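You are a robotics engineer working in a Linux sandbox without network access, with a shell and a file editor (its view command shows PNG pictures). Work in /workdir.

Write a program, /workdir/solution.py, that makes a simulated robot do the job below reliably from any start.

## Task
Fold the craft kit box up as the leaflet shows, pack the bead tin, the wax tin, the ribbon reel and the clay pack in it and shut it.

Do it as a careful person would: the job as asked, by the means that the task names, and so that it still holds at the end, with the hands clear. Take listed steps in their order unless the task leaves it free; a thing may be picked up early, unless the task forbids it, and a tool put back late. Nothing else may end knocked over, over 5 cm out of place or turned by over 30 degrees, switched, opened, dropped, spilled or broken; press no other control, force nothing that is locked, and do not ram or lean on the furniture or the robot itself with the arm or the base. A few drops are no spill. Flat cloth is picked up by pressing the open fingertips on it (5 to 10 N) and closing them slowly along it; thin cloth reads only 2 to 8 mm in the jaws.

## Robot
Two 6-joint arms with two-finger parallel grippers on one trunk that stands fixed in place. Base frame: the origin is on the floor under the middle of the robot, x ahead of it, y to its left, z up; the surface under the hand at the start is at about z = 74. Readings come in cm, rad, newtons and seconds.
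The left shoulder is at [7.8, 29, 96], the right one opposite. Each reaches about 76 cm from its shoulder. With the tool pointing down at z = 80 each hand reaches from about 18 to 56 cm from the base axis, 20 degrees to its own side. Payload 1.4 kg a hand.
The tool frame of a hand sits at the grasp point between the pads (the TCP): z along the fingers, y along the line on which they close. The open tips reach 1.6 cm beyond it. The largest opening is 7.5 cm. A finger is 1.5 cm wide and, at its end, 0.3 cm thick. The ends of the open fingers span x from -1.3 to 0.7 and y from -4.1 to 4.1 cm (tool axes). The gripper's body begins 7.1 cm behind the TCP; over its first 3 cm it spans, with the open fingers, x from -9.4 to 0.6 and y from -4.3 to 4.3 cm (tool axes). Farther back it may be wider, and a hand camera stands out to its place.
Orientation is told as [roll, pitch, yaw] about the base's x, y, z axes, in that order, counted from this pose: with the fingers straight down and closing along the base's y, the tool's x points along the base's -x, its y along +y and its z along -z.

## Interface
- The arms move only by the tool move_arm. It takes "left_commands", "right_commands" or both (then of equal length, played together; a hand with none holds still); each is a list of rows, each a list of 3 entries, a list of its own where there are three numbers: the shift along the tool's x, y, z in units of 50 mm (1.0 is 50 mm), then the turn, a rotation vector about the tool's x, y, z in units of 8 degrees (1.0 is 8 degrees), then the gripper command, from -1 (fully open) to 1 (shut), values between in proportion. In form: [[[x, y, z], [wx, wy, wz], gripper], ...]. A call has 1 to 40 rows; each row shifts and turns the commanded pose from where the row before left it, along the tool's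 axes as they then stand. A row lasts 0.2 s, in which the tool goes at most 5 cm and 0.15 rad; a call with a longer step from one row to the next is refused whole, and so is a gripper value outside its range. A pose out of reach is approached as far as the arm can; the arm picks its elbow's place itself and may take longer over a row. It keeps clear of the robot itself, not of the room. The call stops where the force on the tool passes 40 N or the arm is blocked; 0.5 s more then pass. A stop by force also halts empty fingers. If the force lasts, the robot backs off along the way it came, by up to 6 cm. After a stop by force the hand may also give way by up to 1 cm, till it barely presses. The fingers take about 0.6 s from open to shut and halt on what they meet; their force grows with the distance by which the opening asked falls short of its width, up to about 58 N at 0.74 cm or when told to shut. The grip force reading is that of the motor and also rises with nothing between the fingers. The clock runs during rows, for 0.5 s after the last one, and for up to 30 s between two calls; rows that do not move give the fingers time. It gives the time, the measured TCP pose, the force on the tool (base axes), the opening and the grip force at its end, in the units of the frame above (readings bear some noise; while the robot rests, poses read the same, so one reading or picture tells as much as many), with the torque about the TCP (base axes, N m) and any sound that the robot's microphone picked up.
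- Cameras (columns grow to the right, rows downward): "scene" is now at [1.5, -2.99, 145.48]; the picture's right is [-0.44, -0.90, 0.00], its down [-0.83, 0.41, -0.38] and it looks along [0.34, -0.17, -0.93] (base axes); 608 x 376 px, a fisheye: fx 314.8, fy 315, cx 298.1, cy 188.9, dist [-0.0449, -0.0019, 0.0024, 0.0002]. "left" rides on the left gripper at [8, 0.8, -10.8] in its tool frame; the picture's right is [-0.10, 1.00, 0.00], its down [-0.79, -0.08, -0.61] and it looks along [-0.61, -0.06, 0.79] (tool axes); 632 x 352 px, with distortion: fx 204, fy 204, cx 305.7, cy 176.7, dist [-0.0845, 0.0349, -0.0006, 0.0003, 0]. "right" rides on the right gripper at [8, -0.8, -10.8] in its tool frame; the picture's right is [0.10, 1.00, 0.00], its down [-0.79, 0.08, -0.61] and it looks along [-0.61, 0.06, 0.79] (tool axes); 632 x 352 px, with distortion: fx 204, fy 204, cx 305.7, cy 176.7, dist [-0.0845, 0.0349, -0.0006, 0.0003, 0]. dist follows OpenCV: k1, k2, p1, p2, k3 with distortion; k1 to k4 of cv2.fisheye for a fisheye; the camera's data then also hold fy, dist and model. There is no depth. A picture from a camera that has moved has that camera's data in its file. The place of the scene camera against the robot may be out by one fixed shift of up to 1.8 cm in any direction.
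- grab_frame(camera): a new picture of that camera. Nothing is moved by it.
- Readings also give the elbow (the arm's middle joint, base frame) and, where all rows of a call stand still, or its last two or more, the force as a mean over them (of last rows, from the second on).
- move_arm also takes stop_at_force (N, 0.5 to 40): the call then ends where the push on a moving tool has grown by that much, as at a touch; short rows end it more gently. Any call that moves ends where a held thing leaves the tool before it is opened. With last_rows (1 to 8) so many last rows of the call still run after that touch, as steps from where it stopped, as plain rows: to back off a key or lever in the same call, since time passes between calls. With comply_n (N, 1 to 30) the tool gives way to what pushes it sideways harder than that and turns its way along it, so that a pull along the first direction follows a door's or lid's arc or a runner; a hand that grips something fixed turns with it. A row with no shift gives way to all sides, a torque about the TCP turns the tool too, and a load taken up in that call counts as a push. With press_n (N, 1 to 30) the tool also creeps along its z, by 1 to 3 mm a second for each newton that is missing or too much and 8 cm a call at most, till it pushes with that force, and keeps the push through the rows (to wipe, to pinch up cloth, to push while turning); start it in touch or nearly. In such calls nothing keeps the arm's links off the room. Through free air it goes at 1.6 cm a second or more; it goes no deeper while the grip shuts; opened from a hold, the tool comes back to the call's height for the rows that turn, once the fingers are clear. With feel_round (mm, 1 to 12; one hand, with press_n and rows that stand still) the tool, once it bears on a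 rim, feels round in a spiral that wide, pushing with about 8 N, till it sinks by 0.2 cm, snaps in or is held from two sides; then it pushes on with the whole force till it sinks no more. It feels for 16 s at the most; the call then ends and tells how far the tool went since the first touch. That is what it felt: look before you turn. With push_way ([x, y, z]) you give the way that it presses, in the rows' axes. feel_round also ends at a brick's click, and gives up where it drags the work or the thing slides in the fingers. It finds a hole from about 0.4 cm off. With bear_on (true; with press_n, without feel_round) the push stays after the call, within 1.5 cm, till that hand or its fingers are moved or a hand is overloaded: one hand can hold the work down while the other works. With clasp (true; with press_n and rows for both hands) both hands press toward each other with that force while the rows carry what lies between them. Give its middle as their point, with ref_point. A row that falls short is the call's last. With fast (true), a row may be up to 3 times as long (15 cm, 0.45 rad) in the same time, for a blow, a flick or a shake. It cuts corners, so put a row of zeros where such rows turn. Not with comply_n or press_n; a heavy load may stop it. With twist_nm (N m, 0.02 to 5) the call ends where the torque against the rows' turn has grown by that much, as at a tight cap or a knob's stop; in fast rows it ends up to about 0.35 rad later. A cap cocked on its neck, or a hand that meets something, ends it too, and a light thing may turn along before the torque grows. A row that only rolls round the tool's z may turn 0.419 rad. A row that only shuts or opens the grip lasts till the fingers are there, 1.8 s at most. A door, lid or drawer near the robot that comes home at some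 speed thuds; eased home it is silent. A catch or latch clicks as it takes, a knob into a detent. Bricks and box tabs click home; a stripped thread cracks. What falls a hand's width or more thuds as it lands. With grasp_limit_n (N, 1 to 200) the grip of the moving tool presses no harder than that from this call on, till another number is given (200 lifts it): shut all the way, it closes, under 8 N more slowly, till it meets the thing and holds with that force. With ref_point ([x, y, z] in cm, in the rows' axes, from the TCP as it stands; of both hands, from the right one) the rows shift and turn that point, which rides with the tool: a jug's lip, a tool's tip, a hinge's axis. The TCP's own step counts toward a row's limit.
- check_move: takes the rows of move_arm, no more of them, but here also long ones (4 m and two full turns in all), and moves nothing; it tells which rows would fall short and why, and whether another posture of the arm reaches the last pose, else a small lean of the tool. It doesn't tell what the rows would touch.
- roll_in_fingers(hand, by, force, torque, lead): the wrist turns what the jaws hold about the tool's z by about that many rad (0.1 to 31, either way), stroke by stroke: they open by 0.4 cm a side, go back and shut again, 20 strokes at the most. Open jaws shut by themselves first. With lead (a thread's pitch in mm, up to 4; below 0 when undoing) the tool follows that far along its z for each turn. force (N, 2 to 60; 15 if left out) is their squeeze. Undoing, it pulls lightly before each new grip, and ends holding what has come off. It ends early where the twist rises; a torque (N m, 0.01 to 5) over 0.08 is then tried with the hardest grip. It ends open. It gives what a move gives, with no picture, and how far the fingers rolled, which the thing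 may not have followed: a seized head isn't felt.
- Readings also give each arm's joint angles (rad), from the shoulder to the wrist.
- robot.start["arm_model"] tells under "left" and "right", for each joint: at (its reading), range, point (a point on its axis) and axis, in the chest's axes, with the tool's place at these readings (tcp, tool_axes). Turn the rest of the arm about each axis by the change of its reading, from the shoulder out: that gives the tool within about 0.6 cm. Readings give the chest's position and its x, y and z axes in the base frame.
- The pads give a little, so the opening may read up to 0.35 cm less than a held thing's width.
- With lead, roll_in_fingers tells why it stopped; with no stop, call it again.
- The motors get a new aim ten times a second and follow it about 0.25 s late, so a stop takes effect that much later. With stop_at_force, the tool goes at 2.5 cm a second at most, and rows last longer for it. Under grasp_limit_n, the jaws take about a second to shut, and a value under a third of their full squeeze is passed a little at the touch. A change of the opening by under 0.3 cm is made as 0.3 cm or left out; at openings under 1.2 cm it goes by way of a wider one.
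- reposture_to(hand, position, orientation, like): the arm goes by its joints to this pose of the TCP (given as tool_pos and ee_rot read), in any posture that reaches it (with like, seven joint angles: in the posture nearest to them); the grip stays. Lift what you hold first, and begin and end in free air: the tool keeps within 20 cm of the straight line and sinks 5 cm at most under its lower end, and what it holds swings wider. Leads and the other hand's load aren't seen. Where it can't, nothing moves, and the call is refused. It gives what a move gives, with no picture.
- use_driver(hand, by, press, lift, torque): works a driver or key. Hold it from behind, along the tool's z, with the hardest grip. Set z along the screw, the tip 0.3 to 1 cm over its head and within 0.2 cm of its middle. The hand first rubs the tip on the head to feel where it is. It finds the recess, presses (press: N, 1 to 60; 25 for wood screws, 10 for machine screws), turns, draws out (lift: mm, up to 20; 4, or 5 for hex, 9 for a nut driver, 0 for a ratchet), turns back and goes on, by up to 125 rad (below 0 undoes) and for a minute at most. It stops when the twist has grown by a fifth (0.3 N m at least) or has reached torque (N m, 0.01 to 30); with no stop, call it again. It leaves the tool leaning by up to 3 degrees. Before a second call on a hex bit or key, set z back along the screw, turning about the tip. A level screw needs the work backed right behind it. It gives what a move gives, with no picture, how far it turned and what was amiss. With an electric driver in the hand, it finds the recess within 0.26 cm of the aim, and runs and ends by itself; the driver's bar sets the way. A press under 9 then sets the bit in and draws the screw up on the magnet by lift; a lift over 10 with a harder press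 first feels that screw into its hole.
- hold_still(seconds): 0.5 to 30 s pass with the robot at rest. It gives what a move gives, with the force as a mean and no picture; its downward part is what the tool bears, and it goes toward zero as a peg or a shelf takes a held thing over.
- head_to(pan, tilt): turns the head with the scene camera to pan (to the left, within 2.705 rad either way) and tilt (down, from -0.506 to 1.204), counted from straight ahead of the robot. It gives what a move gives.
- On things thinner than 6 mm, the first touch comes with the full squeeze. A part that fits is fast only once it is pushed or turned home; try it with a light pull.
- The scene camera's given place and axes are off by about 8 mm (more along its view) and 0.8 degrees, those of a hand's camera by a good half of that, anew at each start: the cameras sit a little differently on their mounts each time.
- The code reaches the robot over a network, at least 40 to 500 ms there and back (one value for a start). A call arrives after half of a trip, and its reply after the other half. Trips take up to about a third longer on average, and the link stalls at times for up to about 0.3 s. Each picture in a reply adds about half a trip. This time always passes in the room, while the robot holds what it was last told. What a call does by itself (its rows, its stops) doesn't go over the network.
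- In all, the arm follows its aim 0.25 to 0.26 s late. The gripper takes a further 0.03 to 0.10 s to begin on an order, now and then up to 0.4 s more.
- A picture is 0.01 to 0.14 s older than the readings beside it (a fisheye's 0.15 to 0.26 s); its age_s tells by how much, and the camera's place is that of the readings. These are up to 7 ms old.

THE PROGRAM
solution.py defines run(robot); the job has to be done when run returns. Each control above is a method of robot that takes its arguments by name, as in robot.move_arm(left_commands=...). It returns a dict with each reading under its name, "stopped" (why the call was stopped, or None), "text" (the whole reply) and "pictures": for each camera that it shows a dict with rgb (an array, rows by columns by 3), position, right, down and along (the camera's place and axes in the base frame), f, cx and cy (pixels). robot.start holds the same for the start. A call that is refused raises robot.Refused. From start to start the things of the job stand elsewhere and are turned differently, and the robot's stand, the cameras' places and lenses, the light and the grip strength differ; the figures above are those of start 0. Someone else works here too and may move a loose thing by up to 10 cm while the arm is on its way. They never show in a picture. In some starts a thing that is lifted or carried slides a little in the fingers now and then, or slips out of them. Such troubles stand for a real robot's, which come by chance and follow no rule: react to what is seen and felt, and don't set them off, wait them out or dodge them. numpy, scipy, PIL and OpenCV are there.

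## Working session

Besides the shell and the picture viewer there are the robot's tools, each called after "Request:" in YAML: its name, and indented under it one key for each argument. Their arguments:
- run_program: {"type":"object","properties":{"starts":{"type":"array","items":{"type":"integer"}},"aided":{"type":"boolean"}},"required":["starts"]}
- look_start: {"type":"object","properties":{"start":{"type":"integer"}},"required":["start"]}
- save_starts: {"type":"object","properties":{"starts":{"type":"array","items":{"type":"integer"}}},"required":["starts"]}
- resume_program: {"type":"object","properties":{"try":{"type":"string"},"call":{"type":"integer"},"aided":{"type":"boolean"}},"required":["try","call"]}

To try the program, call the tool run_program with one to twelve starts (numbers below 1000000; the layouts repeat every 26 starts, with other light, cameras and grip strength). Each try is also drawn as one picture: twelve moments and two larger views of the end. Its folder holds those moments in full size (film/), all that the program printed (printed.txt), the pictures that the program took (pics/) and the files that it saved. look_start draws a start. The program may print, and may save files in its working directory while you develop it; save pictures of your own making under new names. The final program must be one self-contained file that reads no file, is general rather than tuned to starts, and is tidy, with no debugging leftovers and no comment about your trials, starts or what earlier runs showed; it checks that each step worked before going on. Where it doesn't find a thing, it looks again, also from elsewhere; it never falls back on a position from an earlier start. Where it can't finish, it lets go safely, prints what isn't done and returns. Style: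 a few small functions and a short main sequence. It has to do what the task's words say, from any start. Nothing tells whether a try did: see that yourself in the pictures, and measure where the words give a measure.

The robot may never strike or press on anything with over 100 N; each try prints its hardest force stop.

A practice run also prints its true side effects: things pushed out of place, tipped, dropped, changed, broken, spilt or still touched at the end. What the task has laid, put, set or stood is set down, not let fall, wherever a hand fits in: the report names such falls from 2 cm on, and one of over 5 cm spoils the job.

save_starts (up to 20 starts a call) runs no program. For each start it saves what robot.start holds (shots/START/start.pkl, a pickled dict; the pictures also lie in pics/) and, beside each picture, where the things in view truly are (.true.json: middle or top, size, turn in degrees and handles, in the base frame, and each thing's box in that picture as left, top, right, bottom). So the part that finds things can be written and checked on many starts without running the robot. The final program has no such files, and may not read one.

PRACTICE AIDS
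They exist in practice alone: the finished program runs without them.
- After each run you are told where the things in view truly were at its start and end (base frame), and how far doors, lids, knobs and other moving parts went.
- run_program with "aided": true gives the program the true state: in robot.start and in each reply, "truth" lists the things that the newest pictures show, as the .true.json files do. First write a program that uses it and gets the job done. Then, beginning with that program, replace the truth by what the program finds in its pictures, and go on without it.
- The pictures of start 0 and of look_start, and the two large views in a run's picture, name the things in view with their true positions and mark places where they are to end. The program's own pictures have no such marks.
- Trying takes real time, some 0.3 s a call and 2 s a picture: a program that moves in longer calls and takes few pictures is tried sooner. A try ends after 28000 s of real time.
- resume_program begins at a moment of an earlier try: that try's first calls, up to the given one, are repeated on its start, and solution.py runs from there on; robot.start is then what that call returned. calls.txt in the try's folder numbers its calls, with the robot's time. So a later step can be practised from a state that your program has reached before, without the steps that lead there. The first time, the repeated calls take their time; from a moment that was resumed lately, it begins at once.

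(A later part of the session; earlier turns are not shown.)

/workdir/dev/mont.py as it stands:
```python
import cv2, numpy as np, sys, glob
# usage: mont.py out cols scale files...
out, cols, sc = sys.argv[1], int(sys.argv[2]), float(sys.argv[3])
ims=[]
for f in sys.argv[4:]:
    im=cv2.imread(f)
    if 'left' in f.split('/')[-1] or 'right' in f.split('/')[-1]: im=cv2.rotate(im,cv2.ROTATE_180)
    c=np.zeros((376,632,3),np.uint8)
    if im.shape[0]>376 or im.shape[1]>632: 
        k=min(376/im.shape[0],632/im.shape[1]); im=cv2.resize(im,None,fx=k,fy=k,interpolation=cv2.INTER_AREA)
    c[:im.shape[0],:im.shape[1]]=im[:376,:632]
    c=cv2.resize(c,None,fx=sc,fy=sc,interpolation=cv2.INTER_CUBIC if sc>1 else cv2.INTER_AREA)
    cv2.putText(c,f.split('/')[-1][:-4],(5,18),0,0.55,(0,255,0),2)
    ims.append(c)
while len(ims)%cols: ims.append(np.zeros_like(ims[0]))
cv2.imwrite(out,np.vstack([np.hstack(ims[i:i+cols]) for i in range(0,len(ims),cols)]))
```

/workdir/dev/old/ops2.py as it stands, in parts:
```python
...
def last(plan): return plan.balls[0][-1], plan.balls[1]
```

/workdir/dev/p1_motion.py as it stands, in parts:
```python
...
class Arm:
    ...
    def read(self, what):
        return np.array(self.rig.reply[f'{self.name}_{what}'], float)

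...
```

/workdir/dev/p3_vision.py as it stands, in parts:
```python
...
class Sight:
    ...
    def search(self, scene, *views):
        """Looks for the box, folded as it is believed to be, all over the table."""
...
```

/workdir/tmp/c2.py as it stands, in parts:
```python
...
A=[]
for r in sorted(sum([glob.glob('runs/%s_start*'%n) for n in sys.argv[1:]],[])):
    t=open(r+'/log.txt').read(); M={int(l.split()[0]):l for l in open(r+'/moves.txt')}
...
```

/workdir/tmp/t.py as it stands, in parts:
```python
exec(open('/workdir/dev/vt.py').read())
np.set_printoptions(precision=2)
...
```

```bash
cd /workdir; ls runs/063_start19 runs/063_start19/film | tr '\n' ' '; echo; sed -n '/^32[0-9]/,$p' runs/063_start19/moves.txt | cut -c1-210 | head -40; cat dev/devlib.py | head -90
```

```text
runs/063_start19: calls.txt cp_ears.pkl cp_sides.pkl film film.png log.txt look000l.jpg look000s.jpg look001l.jpg look002l.jpg look002s.jpg look003l.jpg look004l.jpg look004s.jpg look005l.jpg look006l.jpg look006s.jpg look007l.jpg look008l.jpg look008s.jpg look009l.jpg look010l.jpg look010s.jpg look011l.jpg look012l.jpg look012s.jpg look013l.jpg look014l.jpg look014s.jpg look015l.jpg look016s.jpg look017l.jpg look018l.jpg look018s.jpg look019l.jpg look020l.jpg look020s.jpg look021l.jpg look022l.jpg look022s.jpg look023l.jpg look024l.jpg look024s.jpg look025r.jpg look026l.jpg look027l.jpg look027s.jpg look028l.jpg look029l.jpg look029s.jpg look030l.jpg look030r.jpg look030s.jpg look031r.jpg look032l.jpg look033s.jpg look034l.jpg look035l.jpg look035s.jpg look036l.jpg look037r.jpg look038r.jpg look038s.jpg look039l.jpg look039r.jpg look039s.jpg look040l.jpg look041r.jpg look042r.jpg look042s.jpg look043r.jpg look044r.jpg look044s.jpg look045l.jpg look045r.jpg look045s.jpg look046l.jpg look047l.jpg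 look047s.jpg look048r.jpg look049l.jpg look050l.jpg look050s.jpg look051l.jpg look052l.jpg look052s.jpg look053l.jpg look053r.jpg look053s.jpg look054l.jpg look055l.jpg look055s.jpg look056l.jpg look057r.jpg look058r.jpg look058s.jpg look059r.jpg look060r.jpg look060s.jpg look061l.jpg look061r.jpg look061s.jpg look062l.jpg look063l.jpg look063s.jpg look064r.jpg look065l.jpg look066l.jpg look066s.jpg look067l.jpg look067r.jpg look067s.jpg look068s.jpg look069r.jpg look070l.jpg look071r.jpg look072l.jpg look072r.jpg look072s.jpg look073s.jpg look074s.jpg look075s.jpg look076s.jpg look077s.jpg look078s.jpg look079s.jpg look080s.jpg look081s.jpg look082s.jpg look083s.jpg look084s.jpg moves.txt pics printed.txt shots.pkl solution.py  runs/063_start19/film: 00_0s.png 01_62s.png 02_125s.png 03_211s.png 04_338s.png 05_419s.png 06_460s.png 07_538s.png 08_628s.png 09_701s.png 10_710s.png 11_717s.png 
320 r rows 13 t661.5 at 32.6,-9.9,80.0 miss 0.2,0.0,-0.1 lead 0.2,0.5,-0.2 1 deg want 0,0,0 F -1,0,1 w0.0/0.0 g45 [36.4 6.7 y76 t17] 
321 l rows 20 t666.1 at 29.3,10.7,76.8 miss 0.3,0.2,0.3 lead 0.3,-0.5,-0.2 1 deg want 0,0,0 F -0,2,1 w0.2/0.0 g60 [37.1 6.6 y77] F72 T7 I6 B0 LS88 lfe88 RS78 rfe85
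321 r rows 20 t666.1 at 34.6,-2.3,82.7 miss 0.3,0.2,0.2 lead 0.6,1.0,-0.0 2 deg want 0,2,0 F -2,-3,-0 w0.0/0.0 g44 [37.1 6.6 y77] 
322 l rows 5 t667.7 at 29.1,11.4,75.9 miss 0.1,0.8,-0.5 lead -2.4,2.5,-2.0 8 deg want 0,0,-18 F 1,2,12 w0.2/0.0 g60 [37.0 7.2 y78] F70 LS91
326 r rows 5 t670.2 at 36.1,1.1,82.9 miss -0.1,0.0,0.2 lead 0.3,1.1,-0.3 1 deg want 1,3,-1 F -2,-4,1 w0.0/0.0 g45 [37.0 7.2 y78] F91 T13 I11 lfe90 rfe92
327 r rows 2 t671.2 at 36.5,2.9,82.7 miss 0.0,0.6,0.5 lead -0.1,0.0,-2.0 1 deg want 1,3,-3 F 0,-2,4 w3.0/3.0 g0 [37.0 7.2 y78] T32 I14 lfe94 rfe96
328 r rows 1 t672.0 at 36.5,2.9,82.5 miss 0.1,0.6,0.4 lead -0.2,-0.5,-2.2 3 deg want 1,2,-3 F -2,-0,5 w3.0/3.0 g1 [37.0 7.2 y78] 
329 r rows 1 t672.7 at 36.6,2.8,82.4 miss 0.1,0.5,0.3 lead -0.3,-1.0,-2.4 4 deg want 1,1,-3 F -1,-1,5 w3.0/3.0 g0 [37.0 7.2 y78] T34
330 r rows 1 t673.5 at 36.6,2.7,82.4 miss 0.2,0.4,0.2 lead -0.5,-1.3,-2.6 5 deg want 1,-0,-3 F -0,0,5 w3.0/3.0 g1 [37.0 7.2 y78] 
331 r rows 2 t674.5 at 36.7,3.3,81.1 miss 0.1,0.1,-0.1 lead -0.6,-1.4,-2.7 4 deg want 0,-0,-4 F -1,1,5 w6.0/6.0 g1 [37.0 7.2 y78] T51 lfe92 RS80 rfe100
332 r rows 2 t675.4 at 36.7,3.8,79.8 miss -0.1,0.0,-0.1 lead -0.5,-1.4,-2.6 5 deg want 0,-1,-4 F -0,1,4 w6.3/6.5 g2 [37.0 7.2 y78] T70 lfe90 RS85 rfe103
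333 r rows 2 t677.1 at 36.5,3.5,78.4 miss -0.2,-0.4,-0.3 lead -0.3,-1.3,-2.2 5 deg want -0,-2,-4 F -1,-0,4 w6.0/6.0 g1 [37.0 7.2 y78] F88 T93 I12 RS91 rfe98
334 r rows 1 t677.9 at 36.6,3.5,78.4 miss -0.2,-0.4,-0.3 lead -0.1,-0.9,-2.0 4 deg want 0,-1,-4 F -1,0,4 w6.0/6.0 g1 [37.0 7.1 y78] T94
335 r rows 1 t678.6 at 36.6,3.5,78.4 miss -0.2,-0.4,-0.3 lead 0.1,-0.6,-1.8 3 deg want 0,-0,-4 F -1,-0,3 w6.0/6.0 g0 [37.0 7.1 y78] 
336 r rows 1 t679.4 at 36.6,3.6,78.4 miss -0.2,-0.3,-0.3 lead 0.3,-0.3,-1.6 3 deg want 1,0,-3 F -2,-1,4 w6.0/6.0 g1 [37.0 7.1 y78] 
337 r rows 3 t680.5 at 36.5,3.4,78.2 miss -0.2,-0.1,0.9 lead -0.2,-1.6,-3.0 7 deg want -0,-2,-4 F -0,-0,7 w4.6/4.4 g1 [37.0 7.1 y78] 
338 r rows 1 t681.3 at 36.6,3.4,78.1 miss -0.1,-0.1,0.8 lead -0.1,-1.6,-3.6 7 deg want 0,-1,-6 F -1,-2,8 w4.6/4.4 g1 [37.0 7.1 y78] I14 rfe96
339 r rows 1 t682.1 at 36.6,3.4,78.0 miss -0.1,-0.1,0.6 lead 0.1,-1.6,-4.0 7 deg want 0,-0,-8 F -0,-1,10 w4.6/4.4 g1 [37.0 7.1 y78] I16
340 r rows 1 t682.8 at 36.5,3.4,77.8 miss -0.2,-0.1,0.4 lead 0.3,-1.6,-4.3 7 deg want 0,1,-9 F -2,-2,10 w4.6/4.4 g0 [37.0 7.1 y78] I19
341 r rows 2 t684.6 at 36.4,2.4,75.8 miss -0.1,-0.3,-0.7 lead -0.2,-1.9,-2.3 6 deg want -0,-2,-7 F -0,0,2 w3.3/3.4 g1 [37.0 7.1 y78] T92 I58 rfe91
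344 l rows 2 t687.3 at 29.6,11.1,76.2 miss 0.0,0.0,0.0 lead -0.0,-0.0,-0.0 0 deg want 0,0,0 F 0,0,-1 w4.0/4.0 g0 [37.0 7.1 y78] I55 rfe90
345 l rows 5 t688.9 at 30.1,11.0,86.4 miss 0.6,-0.1,0.4 lead -0.2,-0.1,0.6 0 deg want 0,0,0 F 0,0,-1 w4.0/4.0 g0 [37.0 7.1 y78] 
346 r rows 2 t690.0 at 36.1,1.0,75.7 miss -0.0,0.2,0.1 lead 0.0,-0.2,-0.1 1 deg want 0,0,0 F 0,-0,0 w5.3/5.3 g0 [36.9 6.7 y78] F84 T81 I42 LS89 RS89
347 r rows 6 t691.8 at 36.3,1.1,85.8 miss 0.2,0.4,-0.2 lead -0.0,-0.2,1.5 1 deg want 0,0,0 F -0,-1,-1 w5.3/5.3 g1 [37.0 6.5 y78 t15] F62 T66 I36 B-12 LS82 lfe84 RS82 rfe85
348 l rows 17 t695.8 at 28.7,28.1,98.2 miss -0.3,0.1,0.2 lead 0.2,0.1,0.6 2 deg want 0,0,0 F 0,-1,-1 w4.0/4.0 g0 [36.9 6.4 y77 t15] 
349 r rows 12 t698.8 at 28.4,-27.9,98.1 miss -0.6,0.1,0.1 lead -0.2,-0.6,-0.0 1 deg want 0,0,0 F 1,1,1 w5.3/5.3 g2 [30.1 -25.0 y88 t37] F55 T62 B-34


import pickle, time, functools
LOG = open('log.txt', 'w'); CALLS = open('moves.txt', 'w'); T = {}; SHOTS = []; G = type('G', (), dict(n=0, moved=0, job=None, old={}, old2={}, pics=[], t0=time.time()))
def say(*a): print(*[round(float(x), 1) if isinstance(x, (float, np.floating)) else x for x in a], file=LOG, flush=True)
def note_truth(r):
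    for t in r.get('truth', []): T[t['name']] = dict(t, when=G.n)
_call = Rig.call
def dev_call(s, control, **a):
    r = _call(s, control, **a); note_truth(r); G.n += 1; G.moved = G.n
    for arm in getattr(s, 'arms', ()):
        if arm.name + '_commands' in a:
            (p, R), (p0, R0) = arm.reading(), arm.aim
            print(G.n, arm.name[0], 'rows', len(a[arm.name + '_commands']), 't%.1f' % r['time_s'], 'at', fmt(arm.point(arm.way.off)), 'miss', fmt(arm.point(arm.way.off) - arm.way.at), 'lead', fmt(p0 - p), '%.0f deg' % np.degrees(Rotation.from_matrix(R.T @ R0).magnitude()),
                  'want', fmt(arm.way.force, 0), 'F', fmt(arm.read('ft_force'), 0), 'w%.1f/%.1f' % (arm.width(), arm.way.width), 'g%.0f' % arm.read('grip_force'), state(G.old2), file=CALLS, flush=True)
    if hasattr(s, 'arms') and G.job and G.job.room and control == 'move_arm':
        d = apart(*[x.balls()[0] for x in s.arms])
        if d < 0.5: say('   APART', G.n, d)
    if r['stopped']: say('   STOP', G.n, r['stopped'][:120])
    for l in r['text'].lower().split('\n'):
        if any(x in l for x in ('sound', 'heard', 'click', 'thud', 'micro', 'short', 'reach', 'body')) and l[:40] != (r['stopped'] or '').lower()[:40]: say('   TEXT', G.n, l[:170])
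    return r
Rig.call = dev_call
def dev_picture(s, camera):
    x = s.robot.grab_frame(camera=camera); note_truth(x); G.n = getattr(G, 'n', 0) + 1; return x['pictures'][camera]
Rig.picture = dev_picture
def fmt(v, p=1): return ','.join('%.*f' % (p, x) for x in v)
def state(old=G.old):
    if 'craft kit box' not in T: return ''
    b = true_box(T); new = {k: round(v) for k, v in b.angles.items() if abs(v - old.get(k, 0)) >= 1.5}; old.update(new)
    return '[%.1f %.1f y%d%s] ' % (b.x, b.y, b.yaw, ' t%d' % b.tilt if b.tilt else '') + ' '.join('%s%d' % (SHORT[k], v) for k, v in new.items())
def log(arm, tag=''):
    b, w = G.job.box.folded(tilt=0), arm.way
    say('  %s %s at %s err %s F %s w%.1f |' % (tag, arm.name[0], fmt(b.local(arm.point(w.off))), fmt((arm.point(w.off) - w.at) @ b.R), fmt(arm.read('ft_force') @ b.R, 0), arm.width()), state())
def raw(b): return (b.x, b.y, b.yaw, b.angles, b.tilt)
_update = Sight.update
def dev_update(s, views):
    pre = (raw(s.box), s.errors.copy(), s.doubt.copy()); guesses = s.guesses; ok = _update(s, views); n = len(SHOTS)
    SHOTS.append(dict(views=[(v.camera, v.picture, v.pivots, v.turns, v.balls) for v in views], pre=pre, guesses=guesses, T=dict(T), ok=ok, box=raw(s.box), errors=s.errors, cp=snapshot(G.job)))
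    for v in views: cv2.imwrite('look%03d%s.jpg' % (n, v.camera[0]), draw(s.box, v, 1))
    if 'craft kit box' in T:
        b = true_box(T); bad = {SHORT[k]: '%d/%d' % (s.box.angles[k], v) for k, v in b.angles.items() if abs(s.box.angles[k] - v) > (6 if 'ear' not in k or v > 0 else 15) and any(NAMES.get(m[14:], m[14:]) == k and t['when'] >= G.moved for m, t in T.items())}
        off = vec(s.box.x - b.x, s.box.y - b.y, (s.box.yaw - b.yaw + 180) % 360 - 180, s.box.tilt - b.tilt)
        if not ok or bad or abs(off[2:]).max() > 4 or abs(off[:2]).max() > 2.2: say('   look', n, ''.join(v.camera[0] for v in views), ok, fmt(off), bad)
    elif not ok: say('   look', n, ''.join(v.camera[0] for v in views), ok)
    return ok
Sight.update = dev_update
_arrange = Job.arrange
def dev_arrange(s, *a, **k):
    t = time.time(); plans = _arrange(s, *a, **k); t = time.time() - t
    if max(p.cost for p in plans) > 15 or len(plans) > 1: say('   plans', *['%s%.0f:%s' % (p.arm.name[0], p.cost, str(p.notes).replace(' ', '')[:34]) for p in plans])
    return plans
Job.arrange = dev_arrange
_slide = Job.slide
def dev_slide(s, plan, goal):
    b = s.box; _slide(s, plan, goal); say('   slide %s%.0f' % (plan.arm.name[0], plan.cost), *[fmt((x.x, x.y, x.yaw), 0) for x in (b, goal, s.box)])
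Job.slide = dev_slide
_look = Job.look
def dev_look(s, *a, **k):
    _look(s, *a, **k)
    if getattr(G, 'tag', None): say(G.tag, 'c%d t%d' % (G.n, s.rig.reply['time_s']), '#%d' % (len(SHOTS) - 1), state() or ' '.join('%s%d' % (SHORT[n], x) for n, x in s.box.angles.items() if abs(x) > 2)); G.tag = None
Job.look = dev_look
def traced(name):
    f = globals()[name]
    def g(*a, **k):
        r = f(*a, **k); G.tag = (getattr(G, 'tag', None) or '') + ' ' + name; return r
    globals()[name] = g
_withdraw = Job.withdraw
def dev_withdraw(s):
    import sys; say('   HALTED c%d' % G.n, str(sys.exc_info()[1])[:20]); _withdraw(s)
Job.withdraw = dev_withdraw
_blame = Job.blame
def dev_blame(s):
    if s.posture: say('   blame', s.posture[0].name[0], fmt(s.posture[1]))
    _blame(s)
Job.blame = dev_blame
def dump(): pickle.dump(SHOTS, open('shots.pkl', 'wb'))
def snapshot(job):
    s = job.sight
    return dict(n=G.n, box=raw(job.box), errors=s.errors, doubt=s.doubt, fingers={k: list(v) for k, v in s.fingers.items()}, room=job.room and job.room.__dict__, T=dict(T))
def first_view(job): v = job.first_view; return (v.camera, v.picture, v.pivots, v.turns, v.balls)
def checkpoint(job, name):
    pickle.dump(dict(snapshot(job), stage=name, first=first_view(job)), open('cp_%s.pkl' % name, 'wb'))
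    say('== %s c%d t%d real %d' % (name, G.n, job.rig.reply['time_s'], time.time() - G.t0))
def begin(robot, cp=None):
    job = G.job = Job(robot); note_truth(robot.start)
    if cp is None:
        job.survey(); say('room', job.room.tray, job.room.leaflet, state())
    else:
        import base64; c = pickle.loads(base64.b64decode(cp[min(cp, key=lambda t: abs(t - robot.start['time_s']))])); s = job.sight; s.box, s.errors, s.doubt, s.fingers = Box(*c['box']), c['errors'], c['doubt'], c['fingers']
```

View /workdir/runs/063_start20/film.png

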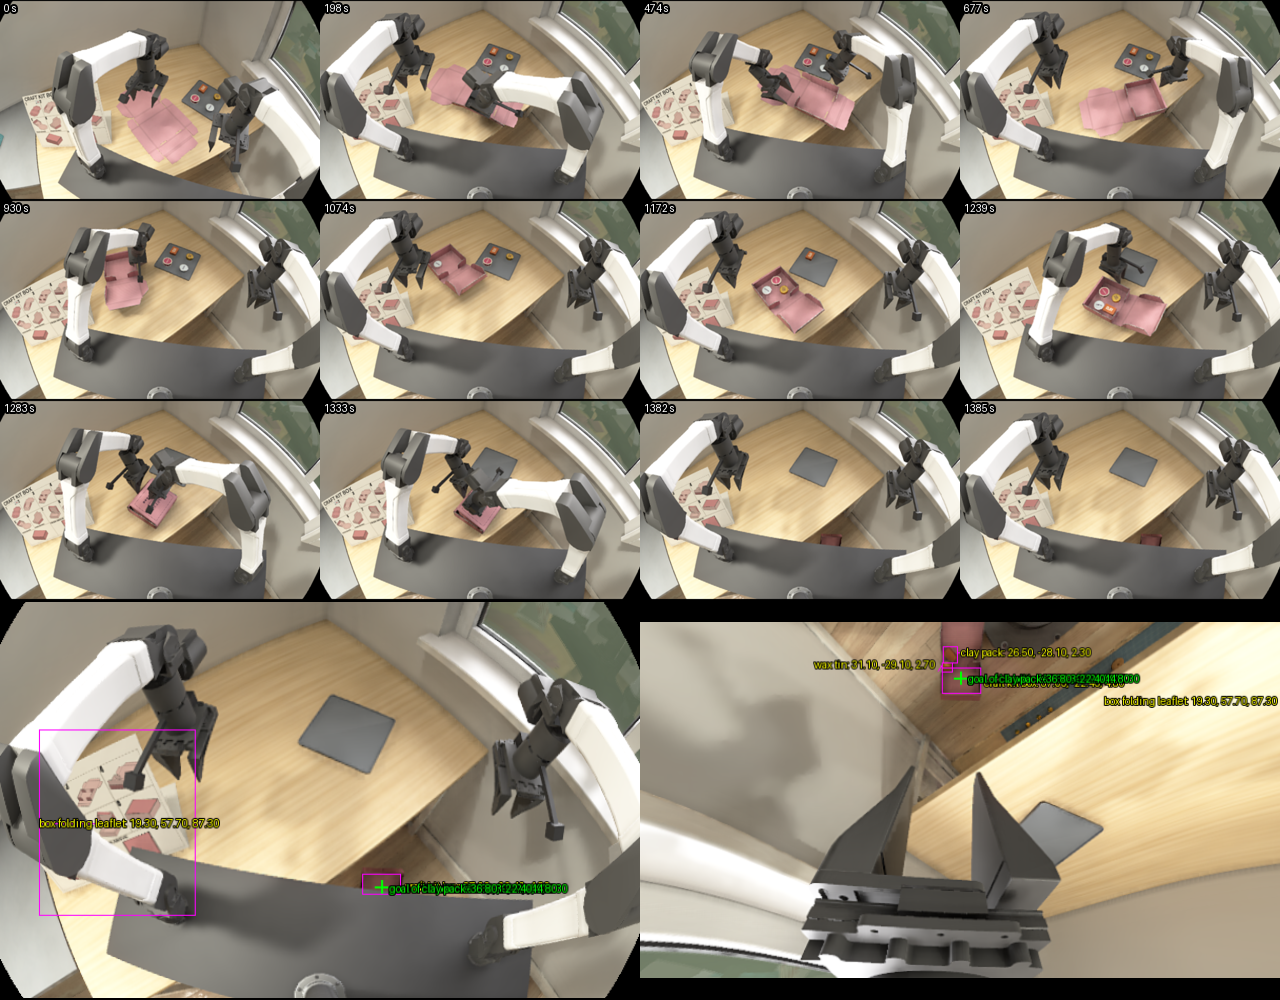

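```bash
cd /workdir; awk '$1>=541 && $1<=589' runs/063_start20/moves.txt | sed -e 's/rows [0-9]* t[0-9.]* //' -e 's/lead.*deg //' -e 's/w0.0.0.0 g[0-9]*//' | cut -c1-170; grep "^   look" runs/063_start20/log.txt | tail -18 | head -6; python3 dev/mont.py tmp/m.jpg 3 0.75 runs/063_start20/look12[1-3]l.jpg runs/063_start20/look129l.jpg runs/063_start20/look130l.jpg runs/063_start20/look130s.jpg
```

```text
542 l at 41.2,22.8,83.7 miss -0.6,-0.2,-0.2 want 0,0,0 F 2,0,-0  [37.5 12.0 y-111] 
543 l at 38.8,16.9,80.8 miss -0.9,-0.7,0.8 want -2,-5,0 F 3,6,8  [36.7 10.3 y-111] B86 L79 tk77
543 r at 37.8,11.1,82.0 miss 1.1,0.8,-0.5 want 2,4,-2 F 3,-1,2  [36.7 10.3 y-111] 
547 l at 38.5,16.0,80.8 miss -0.5,-0.0,1.6 want -2,-5,0 F 3,10,10  [35.8 9.4 y-115] 
547 r at 36.6,10.1,80.7 miss -0.4,-1.1,0.8 want 1,4,-16 F -3,-14,28  [35.8 9.4 y-115] 
548 l at 38.3,16.0,80.9 miss -0.5,0.1,0.9 want -2,-5,0 F 4,7,3  [35.8 9.4 y-115] 
548 r at 37.1,10.7,82.0 miss 0.4,0.3,-0.5 want 2,4,-2 F 0,-2,5  [35.8 9.4 y-115] 
552 l at 38.3,15.6,80.7 miss -0.1,0.5,1.5 want -2,-5,0 F 4,10,10  [35.5 9.1 y-115] 
552 r at 36.4,9.8,80.6 miss -0.7,-1.4,0.7 want 1,4,-16 F -3,-14,27  [35.5 9.1 y-115] 
553 l at 38.1,15.4,80.9 miss -0.3,0.5,0.9 want -2,-5,0 F 3,7,3  [35.4 9.0 y-115] 
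553 r at 36.8,10.3,81.9 miss 0.1,-0.1,-0.5 want 2,4,-2 F 1,-3,4  [35.4 9.0 y-115] 
557 l at 38.2,15.4,80.8 miss 0.1,0.8,1.6 want -2,-5,0 F 4,10,10  [35.4 9.0 y-115] 
557 r at 36.3,9.6,80.6 miss -0.8,-1.6,0.7 want 1,4,-16 F -3,-15,28  [35.4 9.0 y-115] 
558 r at 36.7,10.1,81.8 miss 0.1,-0.1,-0.9 want 1,1,-3 F 3,-1,4  [35.4 8.9 y-116] 
561 l at 38.9,16.9,80.5 miss 0.7,1.6,-0.3 want 0,0,0 F 1,4,-1 w4.0/4.0 g0 [35.2 8.7 y-115] tk79
562 l at 38.5,15.8,86.0 miss 0.4,0.5,-0.0 want 0,0,0 F 0,0,-1 w4.0/4.0 g0 [35.2 8.7 y-115] tk60
563 r at 35.9,10.3,82.0 miss 0.2,0.1,0.2 want 0,0,0 F -0,-0,2 w4.0/4.0 g0 [35.2 8.6 y-115] L81
564 r at 35.9,10.2,85.9 miss 0.2,-0.1,-0.1 want 0,0,0 F 0,-0,-0 w4.0/4.0 g0 [35.2 8.6 y-115] B83 L65
565 l at 29.0,27.9,97.9 miss 0.0,-0.1,-0.1 want 0,0,0 F 1,0,0 w4.0/4.0 g0 [35.2 8.6 y-115] 
566 r at 28.9,-28.0,98.0 miss -0.1,-0.0,-0.0 want 0,0,0 F -0,0,0 w4.0/4.0 g0 [35.2 8.6 y-115] B50 L47 rbe88
568 l at 40.1,18.6,84.7 miss 0.2,0.2,-0.3 want 0,0,0 F -1,0,-1  [35.2 8.6 y-115] 
570 l at 38.5,16.1,77.3 miss -0.3,0.1,-0.3 want 0,0,0 F 2,-0,0  [35.2 8.6 y-115] lbe88
571 r at 30.3,-1.9,97.2 miss 0.2,0.2,-0.1 want 0,0,0 F 0,-1,-0  [35.2 8.6 y-115] 
573 r at 34.5,7.9,82.7 miss -0.1,0.9,-0.1 want 1,1,-3 F -2,-1,0  [35.2 8.5 y-115] B85 L70 rw93
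577 l at 40.2,18.9,83.9 miss -0.3,-0.2,-0.1 want 0,0,0 F 2,0,-0  [35.2 8.5 y-115] 
578 l at 36.7,12.3,80.5 miss -1.3,-1.5,0.6 want -2,-4,0 F 1,1,2  [33.6 5.6 y-117] L76 tk82
578 r at 35.1,8.8,83.4 miss 0.6,1.9,0.9 want 2,4,-2 F -1,-2,0  [33.6 5.6 y-117] 
582 l at 34.7,9.0,79.6 miss -1.8,-2.1,0.4 want -3,-5,0 F -0,1,0  [30.1 -0.8 y-116] B90 L82 tk60 lbe90 rbe90
582 r at 33.7,7.7,77.3 miss -1.2,0.0,-2.6 want 2,4,-16 F -0,1,3  [30.1 -0.8 y-116] 
583 l at 35.7,10.4,79.1 miss -0.8,-0.6,-0.1 want 0,0,0 F -1,0,0  [30.1 -0.9 y-116] 
583 r at 33.5,7.3,77.1 miss -1.4,-0.3,-2.9 want 0,0,-16 F 2,3,8  [30.1 -0.9 y-116] 
584 l at 39.2,16.0,83.8 miss 0.1,-0.1,-0.1 want 0,0,0 F 0,0,-1  [30.0 -1.1 y-116] 
585 r at 34.9,8.4,81.2 miss 0.0,0.7,0.4 want 0,0,0 F 0,-0,0  [30.0 -1.1 y-116] B83 L65
589 r at 26.8,-3.5,74.2 miss -4.5,-5.2,-4.9 want 0,0,-14 F -1,-1,0  [39.1 -22.8 y-178 t37] B46 tk62
   look 75 ls True -0.2,-0.1,-0.7,0.0 {'T': '85/91'}
   look 76 l True -0.2,-0.0,-0.9,0.0 {'T': '85/91'}
   look 123 lrs True -0.1,-0.2,-1.0,0.0 {'tk': '101/77'}
   look 124 lrs True -0.1,-0.1,-0.2,0.0 {'tk': '98/77'}
   look 125 lrs True -0.1,-0.1,-0.9,0.0 {'tk': '98/78'}
   look 130 lrs True 0.0,-0.1,-0.4,0.0 {'tk': '99/81'}
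```

View /workdir/tmp/m.jpg

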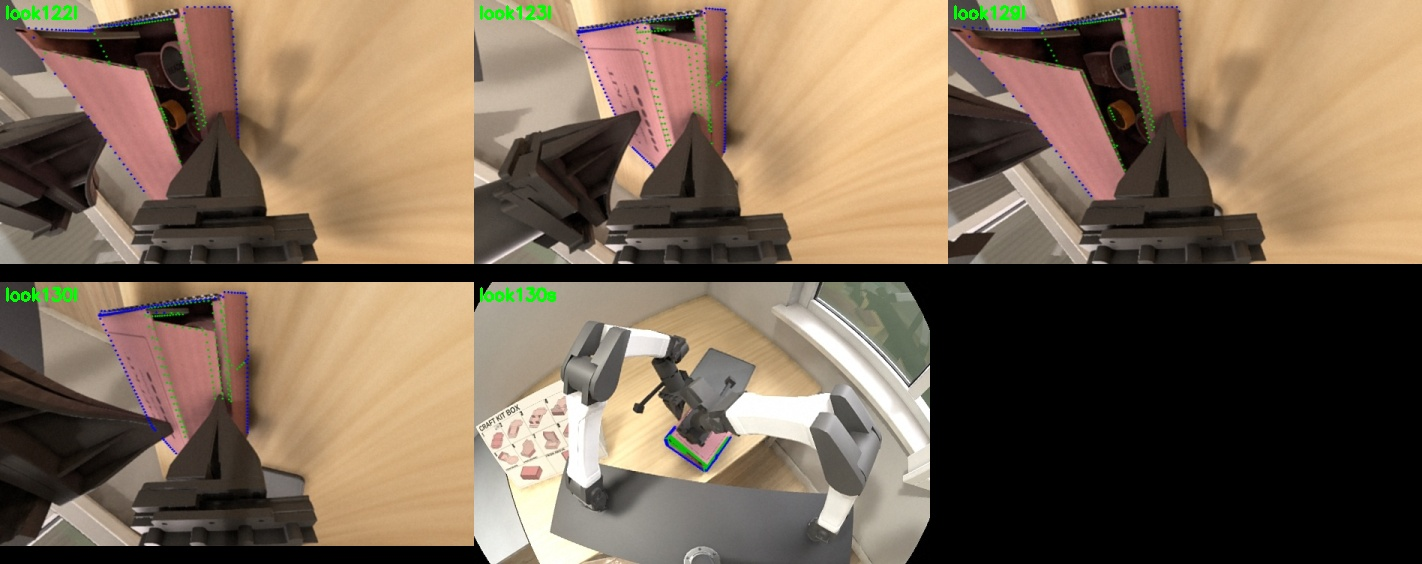

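```bash
cd /workdir; cat > tmp/c3.py <<'E'
import sys,glob,re,pickle,os
exec(open('/workdir/dev/vt.py').read()) if 0 else None
for run in sys.argv[1:]:
  for d in sorted(glob.glob('runs/%s_start*'%run), key=lambda x:int(x.split('start')[1])):
    if not os.path.exists(d+'/log.txt'): continue
    log=open(d+'/log.txt').read(); mv=[l for l in open(d+'/moves.txt')]
    for m in re.finditer(r'plans (\S+ \S+)\n(?:.*\n)*? swung c(\d+)', log[log.find('== pack'):] if '== pack' in log else ''):
        c=int(m.group(2)); st={}; out=[]; pos0=None
        for l in mv:
            n=int(l.split()[0]); tail=l.split(']')[-1]
            for k,v in re.findall(r'(\bB|\bL|tk)(-?\d+)',tail): st[k]=int(v)
            p=re.search(r'\[(\S+) (\S+) y(\S+?)[ \]]',l)
            if p: pos=[float(x) for x in p.groups()]
            if n<=c: pos0=pos; s0=dict(st); last=l
            elif n<=c+7 and l.split()[1]==last.split()[1]:
                out.append('B%s L%s tk%s d%.1f'%(st.get('B'),st.get('L'),st.get('tk'),((pos[0]-pos0[0])**2+(pos[1]-pos0[1])**2)**.5))
        miss=re.search(r'miss (\S+)',last).group(1)
        print(d[5:].replace('_start','/'), m.group(1), 'sw B%s L%s tk%s'%(s0.get('B'),s0.get('L'),s0.get('tk')), miss, '|', ' | '.join(out))
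E
python3 tmp/c3.py 059 060 063
```

```text
059/1 r6:(-1,30) l7:(0,0,-15,24) sw B90 L59 tk59 -0.7,-0.5,0.1 | B87 L71 tk113 d0.6 | B87 L85 tk113 d0.9 | B87 L85 tk113 d0.9
059/4 l2:(1,0) r0:(60,0,0,12) sw B90 L59 tk54 -0.3,1.1,0.1 | B86 L76 tk89 d1.5 | B90 L74 tk95 d3.6 | B86 L79 tk89 d3.6
059/6 r0:(-1,0) l0:(-60,0,0,12) sw B90 L59 tk58 -0.3,-0.4,-0.1 | B90 L62 tk121 d0.1 | B87 L86 tk109 d0.2 | B87 L86 tk109 d0.2
059/7 l0:(1,0) r1:(60,0,0,12) sw B90 L59 tk57 0.1,0.9,0.1 | B90 L66 tk116 d0.0 | B88 L85 tk108 d0.1 | B88 L88 tk108 d0.1
059/8 r4:(-1,-20) l0:(-60,0,15,12) sw B90 L63 tk60 0.4,-0.3,-0.2 | B85 L72 tk121 d0.5 | B85 L83 tk110 d1.6 | B85 L83 tk110 d1.6
059/10 l0:(1,0) r2:(30,0,15,24) sw B90 L58 tk57 -0.3,0.4,-0.2 | B90 L62 tk110 d0.1 | B90 L71 tk110 d0.6 | B86 L82 tk110 d0.6
059/12 l6:(1,30) r6:(90,12,0,24) sw B90 L56 tk56 -0.1,0.5,-0.1 | B86 L71 tk114 d0.3 | B86 L88 tk109 d1.0 | B86 L88 tk109 d1.0
059/13 l0:(1,0) r2:(60,0,0,24) sw B90 L55 tk55 0.1,0.6,0.6 | B88 L63 tk112 d0.0 | B88 L85 tk110 d0.5 | B88 L85 tk110 d0.5
059/23 l4:(1,20) r2:(60,0,0,24) sw B91 L43 tk56 -0.2,-0.2,1.3 | B91 L49 tk104 d0.8 | B91 L69 tk109 d2.2 | B89 L63 tk116 d1.6
060/9 l0:(1,0) r2:(30,0,15,24) sw B90 L58 tk54 -0.6,0.7,0.3 | B87 L67 tk107 d0.1 | B89 L83 tk107 d0.2 | B87 L88 tk105 d0.2
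060/15 l0:(1,0) r2:(60,0,0,24) sw B90 L57 tk34 0.4,0.3,-0.1 | B90 L60 tk105 d0.1 | B87 L87 tk108 d0.7 | B87 L87 tk108 d0.7
060/16 l6:(1,30) r2:(60,-12,15,12) sw B90 L60 tk56 0.8,0.1,-0.1 | B90 L65 tk114 d0.4 | B86 L85 tk109 d0.6 | B86 L85 tk109 d0.6
060/21 r2:(-1,10) l3:(-60,0,0,12) sw B90 L60 tk55 -0.5,-0.4,-0.3 | B85 L72 tk113 d0.7 | B87 L90 tk103 d0.9 | B87 L90 tk103 d0.9
060/22 r2:(-1,10) l2:(-30,-12,-15,12) sw B90 L60 tk55 -0.2,-0.4,0.0 | B90 L64 tk110 d0.0 | B90 L84 tk110 d0.3 | B87 L88 tk107 d0.3
063/0 r0:(-1,0) l0:(-60,0,0,12) sw B90 L61 tk63 -0.1,-0.4,-0.4 | B85 L73 tk114 d0.5 | B87 L88 tk106 d0.6 | B87 L88 tk106 d0.6
063/1 r6:(-1,30) l1:(-30,0,15,12) sw B90 L58 tk57 -0.4,-0.1,-0.1 | B90 L64 tk113 d0.2 | B88 L79 tk117 d0.5 | B86 L82 tk114 d0.4
063/4 l1:(1,0) r4:(60,-12,0,24) sw B90 L56 tk58 0.6,0.3,0.0 | B90 L56 tk118 d1.1 | B87 L87 tk107 d1.4 | B87 L87 tk107 d1.3
063/11 l0:(1,0) r2:(30,0,15,24) sw B90 L60 tk55 -0.8,0.9,0.3 | B86 L78 tk88 d1.6 | B88 L88 tk106 d2.0 | B88 L88 tk106 d2.0
063/14 l2:(1,-10) r2:(60,0,0,24) sw B90 L56 tk59 -0.1,1.0,0.8 | B90 L60 tk113 d0.0 | B87 L89 tk106 d0.3 | B87 L89 tk106 d0.3
063/17 l4:(1,-20) r4:(90,24,0,12) sw B90 L63 tk61 -0.5,0.2,-0.5 | B86 L75 tk109 d0.6 | B86 L88 tk109 d1.4 | B86 L88 tk109 d1.4
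063/18 l0:(1,0) r2:(60,0,0,24) sw B90 L56 tk46 -0.1,0.6,0.3 | B90 L59 tk102 d0.0 | B87 L85 tk107 d1.1 | B87 L85 tk107 d1.1
063/20 l0:(1,0) r2:(90,0,0,24) sw B90 L65 tk59 0.1,0.3,-0.9 | B86 L79 tk77 d1.9 | B86 L79 tk77 d3.1 | B86 L79 tk77 d3.1
063/20 l0:(1,0) r2:(-90,0,0,24) sw B85 L70 tk60 -0.1,0.9,-0.1 | B85 L76 tk82 d3.3 | B90 L82 tk60 d10.6 | B90 L82 tk60 d10.7
063/24 l0:(1,0) r2:(30,0,15,24) sw B90 L59 tk60 -0.5,0.7,0.0 | B90 L63 tk107 d0.1 | B87 L88 tk106 d0.7 | B87 L88 tk106 d0.7
063/25 l1:(1,0) r2:(30,0,15,24) sw B90 L53 tk55 -0.2,0.8,0.1 | B90 L61 tk108 d0.1 | B87 L86 tk106 d0.7 | B87 L86 tk106 d0.7
```

```bash
cd /workdir; f() { awk -v a=$2 -v b=$3 '$1>=a && $1<=b' runs/$1/moves.txt | sed -e 's/lead.*deg //' | cut -c1-140; echo; }; f 063_start17 492 496; f 063_start17 553 557; grep -l "held thing left" runs/0{5[5-9],6?}_start*/log.txt | while read l; do sed -n '/== down/,$p' $l | grep -B1 -A1 "held thing left" | sed "s|^|$l |" | cut -c1-150; done; grep -n "^556\|^495" runs/063_start17/calls.txt; cat dev/vt.py | head -50
```

```text
492 r rows 3 t1264.3 at 41.2,-22.0,74.5 miss -0.8,-0.2,-0.1 want 0,0,-2 F -1,1,6 w7.5/7.5 g0 [37.4 15.0 y-63] 
493 r rows 5 t1268.8 at 41.7,-21.9,74.4 miss -0.3,-0.1,-0.1 want 0,0,-2 F 0,-0,7 w3.8/0.0 g7 [37.4 15.0 y-63] 
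494 r rows 4 t1270.5 at 42.0,-22.2,78.7 miss 0.3,0.1,0.1 want 0,0,0 F -0,0,-1 w3.7/0.0 g0 [37.4 15.0 y-63] 
495 r rows 21 t1271.8 at 41.9,-22.2,79.2 miss 6.5,-32.7,-3.4 want 0,0,0 F -1,-0,-1 w1.9/0.0 g0 [37.4 15.0 y-63] 
496 r rows 5 t1273.7 at 41.9,-21.9,79.2 miss -0.0,0.0,-0.0 want 0,0,0 F -0,0,-0 w0.0/0.0 g39 [37.4 15.0 y-63] 

553 r rows 3 t1403.3 at 39.5,-30.7,74.4 miss -1.2,0.0,-0.1 want 0,0,-2 F -4,0,8 w7.4/7.5 g0 [37.8 15.3 y-63] 
554 r rows 5 t1407.0 at 40.2,-30.6,74.3 miss -0.6,0.1,-0.2 want 0,0,-2 F -3,1,7 w4.9/0.0 g6 [37.8 15.3 y-63] 
555 r rows 4 t1408.8 at 39.9,-29.7,78.4 miss -0.0,0.2,-0.1 want 0,0,0 F -0,0,-1 w4.9/0.0 g7 [37.8 15.3 y-63] 
556 r rows 27 t1415.5 at 40.6,13.3,82.6 miss -1.1,-0.7,0.1 want 0,0,0 F 1,2,-1 w3.0/0.0 g0 [37.8 15.3 y-63] 
557 r rows 5 t1417.5 at 41.0,13.4,82.8 miss -0.1,-0.0,-0.1 want 0,0,0 F -1,-2,0 w0.1/0.0 g0 [37.8 15.3 y-63] 

runs/058_start12/log.txt  pick c498 ribbon reel l14 (38, 5) True w4.9
runs/058_start12/log.txt    STOP 500 stopped in row 11 (left hand): the held thing left the tool; the commanded pose is now the measured one
runs/058_start12/log.txt  lay c501 ribbon reel (-2.6, 3.4) False
runs/058_start2/log.txt  pick c478 clay pack r2 (20, 3.8) True w3.9
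runs/058_start2/log.txt    STOP 479 stopped in row 4 (right hand): the held thing left the tool; the commanded pose is now the measured one
runs/058_start2/log.txt    look 101 r True -0.3,-0.4,358.7,0.0 {}
runs/059_start10/log.txt    sighted 520 right wax tin 3 True 35.3,-20.6,0.0 true 36.0,-19.9,75.3 y82
runs/059_start10/log.txt    STOP 522 stopped in row 4 (right hand): the held thing left the tool; the commanded pose is now the measured one
runs/059_start10/log.txt    HALTED c522 stopped in row 4 (ri
runs/059_start14/log.txt  pick c513 clay pack r25 (45, 3.8) True w4.0
runs/059_start14/log.txt    STOP 514 stopped in row 4 (right hand): the held thing left the tool; the commanded pose is now the measured one
runs/059_start14/log.txt  lay c515 clay pack (3.5, 3.4) False
runs/059_start23/log.txt  pick c543 wax tin r0 (10, 4.2) True w4.0
runs/059_start23/log.txt    STOP 545 stopped in row 20 (right hand): the held thing left the tool; the commanded pose is now the measured one
runs/059_start23/log.txt  lay c546 wax tin (-2.6, -3.4) False
runs/063_start14/log.txt  pick c514 clay pack r24 (38, 3.8) True w4.0
runs/063_start14/log.txt    STOP 515 stopped in row 4 (right hand): the held thing left the tool; the commanded pose is now the measured one
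runs/063_start14/log.txt  lay c523 clay pack (-2.2, -3.4) True
runs/063_start17/log.txt  pick c493 clay pack r2 (20, 3.8) True w3.8
runs/063_start17/log.txt    STOP 495 stopped in row 1 (right hand): the held thing left the tool; the commanded pose is now the measured one
runs/063_start17/log.txt  lay c496 clay pack (3.6, -3.4) False
runs/063_start17/log.txt --
runs/063_start17/log.txt  pick c554 ribbon reel r5 (30, 4.6) True w4.9
runs/063_start17/log.txt    STOP 556 stopped in row 26 (right hand): the held thing left the tool; the commanded pose is now the measured one
runs/063_start17/log.txt  lay c557 ribbon reel (3.6, 3.4) False
495:495 1271.8 s move_arm
556:556 1415.5 s move_arm
import glob,pickle,sys,time,json
for f in sorted(glob.glob('/workdir/dev/p[0-5]_*.py')): exec(compile(open(f).read(),f,'exec'))
exec(open('/workdir/dev/truth.py').read())
class Replay(Rig):
    def __init__(s, r): s.reply = r; s.clicks = 0; s.arms = s.left, s.right = Arm(s, 'left'), Arm(s, 'right')
    def picture(s, camera): return s.P if hasattr(s, 'P') else s.reply['pictures'][camera]
    def at(s, shot): s.reply, s.P = shot['r'], shot['P']; return shot['camera']
def start(st): return pickle.load(open(f'/workdir/shots/{st}/start.pkl','rb'))
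LAY=pickle.load(open('/workdir/tmp/lay.pkl','rb'))
def sheet(ims, cols, f='tmp/a.png'):
    h, w = ims[0].shape[:2]; ims = [cv2.resize(i, (w, h)) for i in ims]; ims += [ims[0] * 0] * (-len(ims) % cols)
    cv2.imwrite(f, np.vstack([np.hstack(ims[i:i + cols]) for i in range(0, len(ims), cols)]))
def shots(r): return pickle.load(open(f'/workdir/runs/{r}/shots.pkl', 'rb'))
def views_of(s): return [View(*v[:4], np.vstack([np.pad(h, ((0, len(RADII) - len(h)), (0, 0)), constant_values=999) for h in np.split(v[4], 2)])) for v in s['views']]
def sight_of(s):
    g = Sight(type('R', (), dict(arms=()))); g.box, g.errors, g.doubt = Box(*s['pre'][0]), *s['pre'][1:]; g.guesses = s['guesses']; return g
```

```bash
cd /workdir; cat dev/mock.py; cat tmp/whole.txt; sed -n '90,$p' dev/devlib.py
```

```text
# dry run without the simulator: python3 dev/mock.py "<python statements using job>" starts...
exec(open('/workdir/dev/vt.py').read())
import traceback
class Fake:
    class Refused(Exception): pass
    def __init__(s, st):
        s.start = start(st); s.r = {k: v for k, v in s.start.items() if k != 'pictures'}; s.calls = s.rows = 0; s.least = 9; s.worst = {}
        s.pose = {n: (vec(*s.r[n + '_tool_pos']), Rotation.from_euler('xyz', s.r[n + '_ee_rot']).as_matrix() @ DOWN) for n in ('left', 'right')}
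    def out(s):
        for n, (p, R) in s.pose.items(): s.r[n + '_tool_pos'], s.r[n + '_ee_rot'] = p, Rotation.from_matrix(R @ DOWN).as_euler('xyz')
        s.calls += 1; s.r['time_s'] += .9; return dict(s.r)
    def note(s, k, v, *more):
        if v < s.worst.get(k, (99,))[0]: s.worst[k] = (round(float(v), 2), s.tag, *more)
    def move_arm(s, left_commands=None, right_commands=None, **o):
        assert not (left_commands and right_commands) or len(left_commands) == len(right_commands)
        for i in range(len(left_commands or right_commands)):
            for n, rows in (('left', left_commands), ('right', right_commands)):
                if not rows: continue
                assert 1 <= len(rows) <= 40
                d, w, g = rows[i]; assert np.linalg.norm(d) <= 1 and np.linalg.norm(w) * np.radians(8) <= .15 and -1 <= g <= 1
                p, R = s.pose[n]; s.pose[n] = p + R @ vec(*d) * 5, R @ Rotation.from_rotvec(vec(*w) * np.radians(8)).as_matrix()
                s.r['text'] = ''; s.r[n + '_gripper_width'] = max((1 - g) / 2 * OPEN, s.thick)
                s.note('slack', slack(inverse(1 if n == 'left' else -1, *s.pose[n])))
            balls = [arm_balls(sd, inverse(sd, *s.pose[n]), s.r[n + '_gripper_width']) for n, sd in (('left', 1), ('right', -1))]
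            s.note('apart', apart(*balls)); c = np.array([s.room.clearance(b, False) - RADII for b in balls]); i = np.unravel_index(c.argmin(), c.shape); s.note('room', c.min(), i[1], np.array(balls)[i].round())
            s.rows += 1; s.r['time_s'] += .2
        return s.out()
    thick = .3; tag = ''
    def reposture_to(s, hand, position, orientation): s.pose[hand] = vec(*position), Rotation.from_euler('xyz', orientation).as_matrix() @ DOWN; return s.out()
    def head_to(s, **k): return s.out()
    def hold_still(s, **k): return s.out()
def mock_look(s, *arms, scene=True):
    s.looks += len(arms or s.busy()) + scene; g = s.sight.guesses[0 if len(s.sight.guesses) in (2, 4) and 'tilt' not in s.sight.guesses[0] and 'inner' not in s.sight.guesses[0] and not any('ear' in k for k in s.sight.guesses[0]) else -1]; g = {**g, 'tilt': 0, 'back': g['tilt']} if g.get('tilt') else g; s.sight.guesses = ({},)
    s.sight.box = s.box.folded(**{k: np.float64(min(a, s.box.angles[k] + 55) if k in FLAPS and 'lid' not in g else min(a, 88) if k in EARS else a) for k, a in g.items()})
Arm.miss = lambda s: np.zeros(3)
Job.look = mock_look
_sl, _ar = Job.slide, Job.arrange
def sl(s, plan, goal): s.notes.append('>%s%.0f(%d,%d,%d)' % (plan.arm.name[0], plan.cost, goal.x, goal.y, goal.yaw)); s.rig.robot.tag = 'slide'; _sl(s, plan, goal)
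def ar(s, *a, **k):
    t = time.time(); n = sys._getframe(1).f_code.co_name; p = _ar(s, *a, **k); s.rig.robot.tag = n; s.slow = max(s.slow, time.time() - t)
    s.notes.append('+'.join('%s%.0f' % (x.arm.name[0], x.cost) for x in p)); return p
Job.slide, Job.arrange = sl, ar
def mock_sighted(s, view, supply, span):
    if span == 6: return True
    t = LAY[s.job.st][supply.name]; d = s.job.room.tray - s.job.tray0; s.spots[supply] = Box(t['centre'][0] + d[0], t['centre'][1] + d[1], t['yaw'] % 180 * (supply.length > supply.width)); return True
Packer.sighted = mock_sighted
Sight.view = lambda s, c: None
find_tray = lambda *a: None
Packer.track_tray = lambda s: None
_pu, _ld = Packer.pick_up, Packer.lay_down
def pu(s, supply, plan): s.rig.robot.thick = plan.notes[1]; s.rig.robot.tag = 'pick'; s.job.notes.append('%s:%s%.0f/%d' % (supply.name[0], plan.arm.name[0], plan.cost, plan.notes[0])); return _pu(s, supply, plan)
def ld(s, *a): s.rig.robot.tag = 'lay'; r = _ld(s, *a); s.rig.robot.thick = .3; return r
Packer.pick_up, Packer.lay_down = pu, ld
_dt = Packer.draw_tray
def dt(s, spot): s.job.notes.append('DRAW'); s.rig.robot.tag = 'draw'; _dt(s, spot)
Packer.draw_tray = dt
DONE = dict(front=90, top=80, inner=100, **{k: 88 for k in [*EARS, *SIDES.values()]})
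OPENBOX = {**DONE, 'back': 32, 'left wing': 92, 'right wing': 92, 'tuck': 48}
_st = seat_tabs
def seat_tabs(job): _st(job); job.rig.clicks = 2
def mock(st, **angles):
    T = LAY[st]; f = Fake(st); job = Job(f); job.notes, job.looks, job.slow = [], 0, 0
    job.sight.box = true_box(T).folded(**angles); t = T['supplies tray']; l = [v for k, v in T.items() if 'leaflet' in k or 'stand' in k]
    f.room = job.room = Room(vec(*t['centre'][:2], t['yaw'] % 90), LEAF[st], TAB[st])
    for arm in job.rig.arms: arm.go(Way(vec(29, 28 * arm.side, TABLE + 24), DOWN, TIP, OPEN, np.zeros(3)), step=3)
    f.worst = {}; job.st, job.tray0 = st, job.room.tray.copy(); return job
TAB = pickle.load(open('/workdir/tmp/tab.pkl', 'rb'))
LEAF = pickle.load(open('/workdir/tmp/leaf.pkl', 'rb'))
if __name__ == '__main__' and len(sys.argv) > 1:
    for st in map(int, sys.argv[2:] or range(26)):
        job = mock(st); f = job.rig.robot; t = time.time(); b = job.box
        try: exec(sys.argv[1])
        except Failed as e: job.notes.append('FAILED %s' % e)
        print(st, '(%d,%d,%d)' % (b.x, b.y, b.yaw), *job.notes, '| c%d t%d p%d cpu%d/%d' % (f.calls, f.r['time_s'], job.looks, time.time() - t, job.slow), *['%s%s' % (k, v) for k, v in f.worst.items() if v[0] < {'slack': .02, 'apart': 1.5, 'room': -2}[k]], flush=True)
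raise_flaps(job, SIDES.values(), 86); job.notes.append('|'); fold_ears(job); job.notes.append('|'); fold_front(job); job.notes.append('|'); crease_back(job); job.notes.append('|'); fold_lid_flaps(job); job.notes.append('|'); set_down(job); job.notes.append('|'); pack_supplies(job); job.notes.append('|'); shut_lid(job)
        import base64; c = pickle.loads(base64.b64decode(cp[min(cp, key=lambda t: abs(t - robot.start['time_s']))])); s = job.sight; s.box, s.errors, s.doubt, s.fingers = Box(*c['box']), c['errors'], c['doubt'], c['fingers']
        job.room = Room.__new__(Room); job.room.__dict__ = c['room']; T.update({k: v for k, v in c['T'].items() if k not in T}); G.n = c['n']; G.stage = c.get('stage'); job.first_view = c.get('first') and View(*c['first'])
        for arm in job.rig.arms:
            e = s.errors[CAMERAS[arm.name]]; arm.offsets, arm.shift = np.radians(e[:6]), e[6:]; arm.anchor()
    return job
def guarded(f):
    def run(robot):
        try: f(robot)
        except (Failed, Halted) as e: say('FAILED', e)
        finally:
            if G.job and getattr(G, 'quiet', True): G.job.rig.picture('scene'); say('last', state())
            dump(); say('end real %d' % (time.time() - G.t0))
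    return run
```

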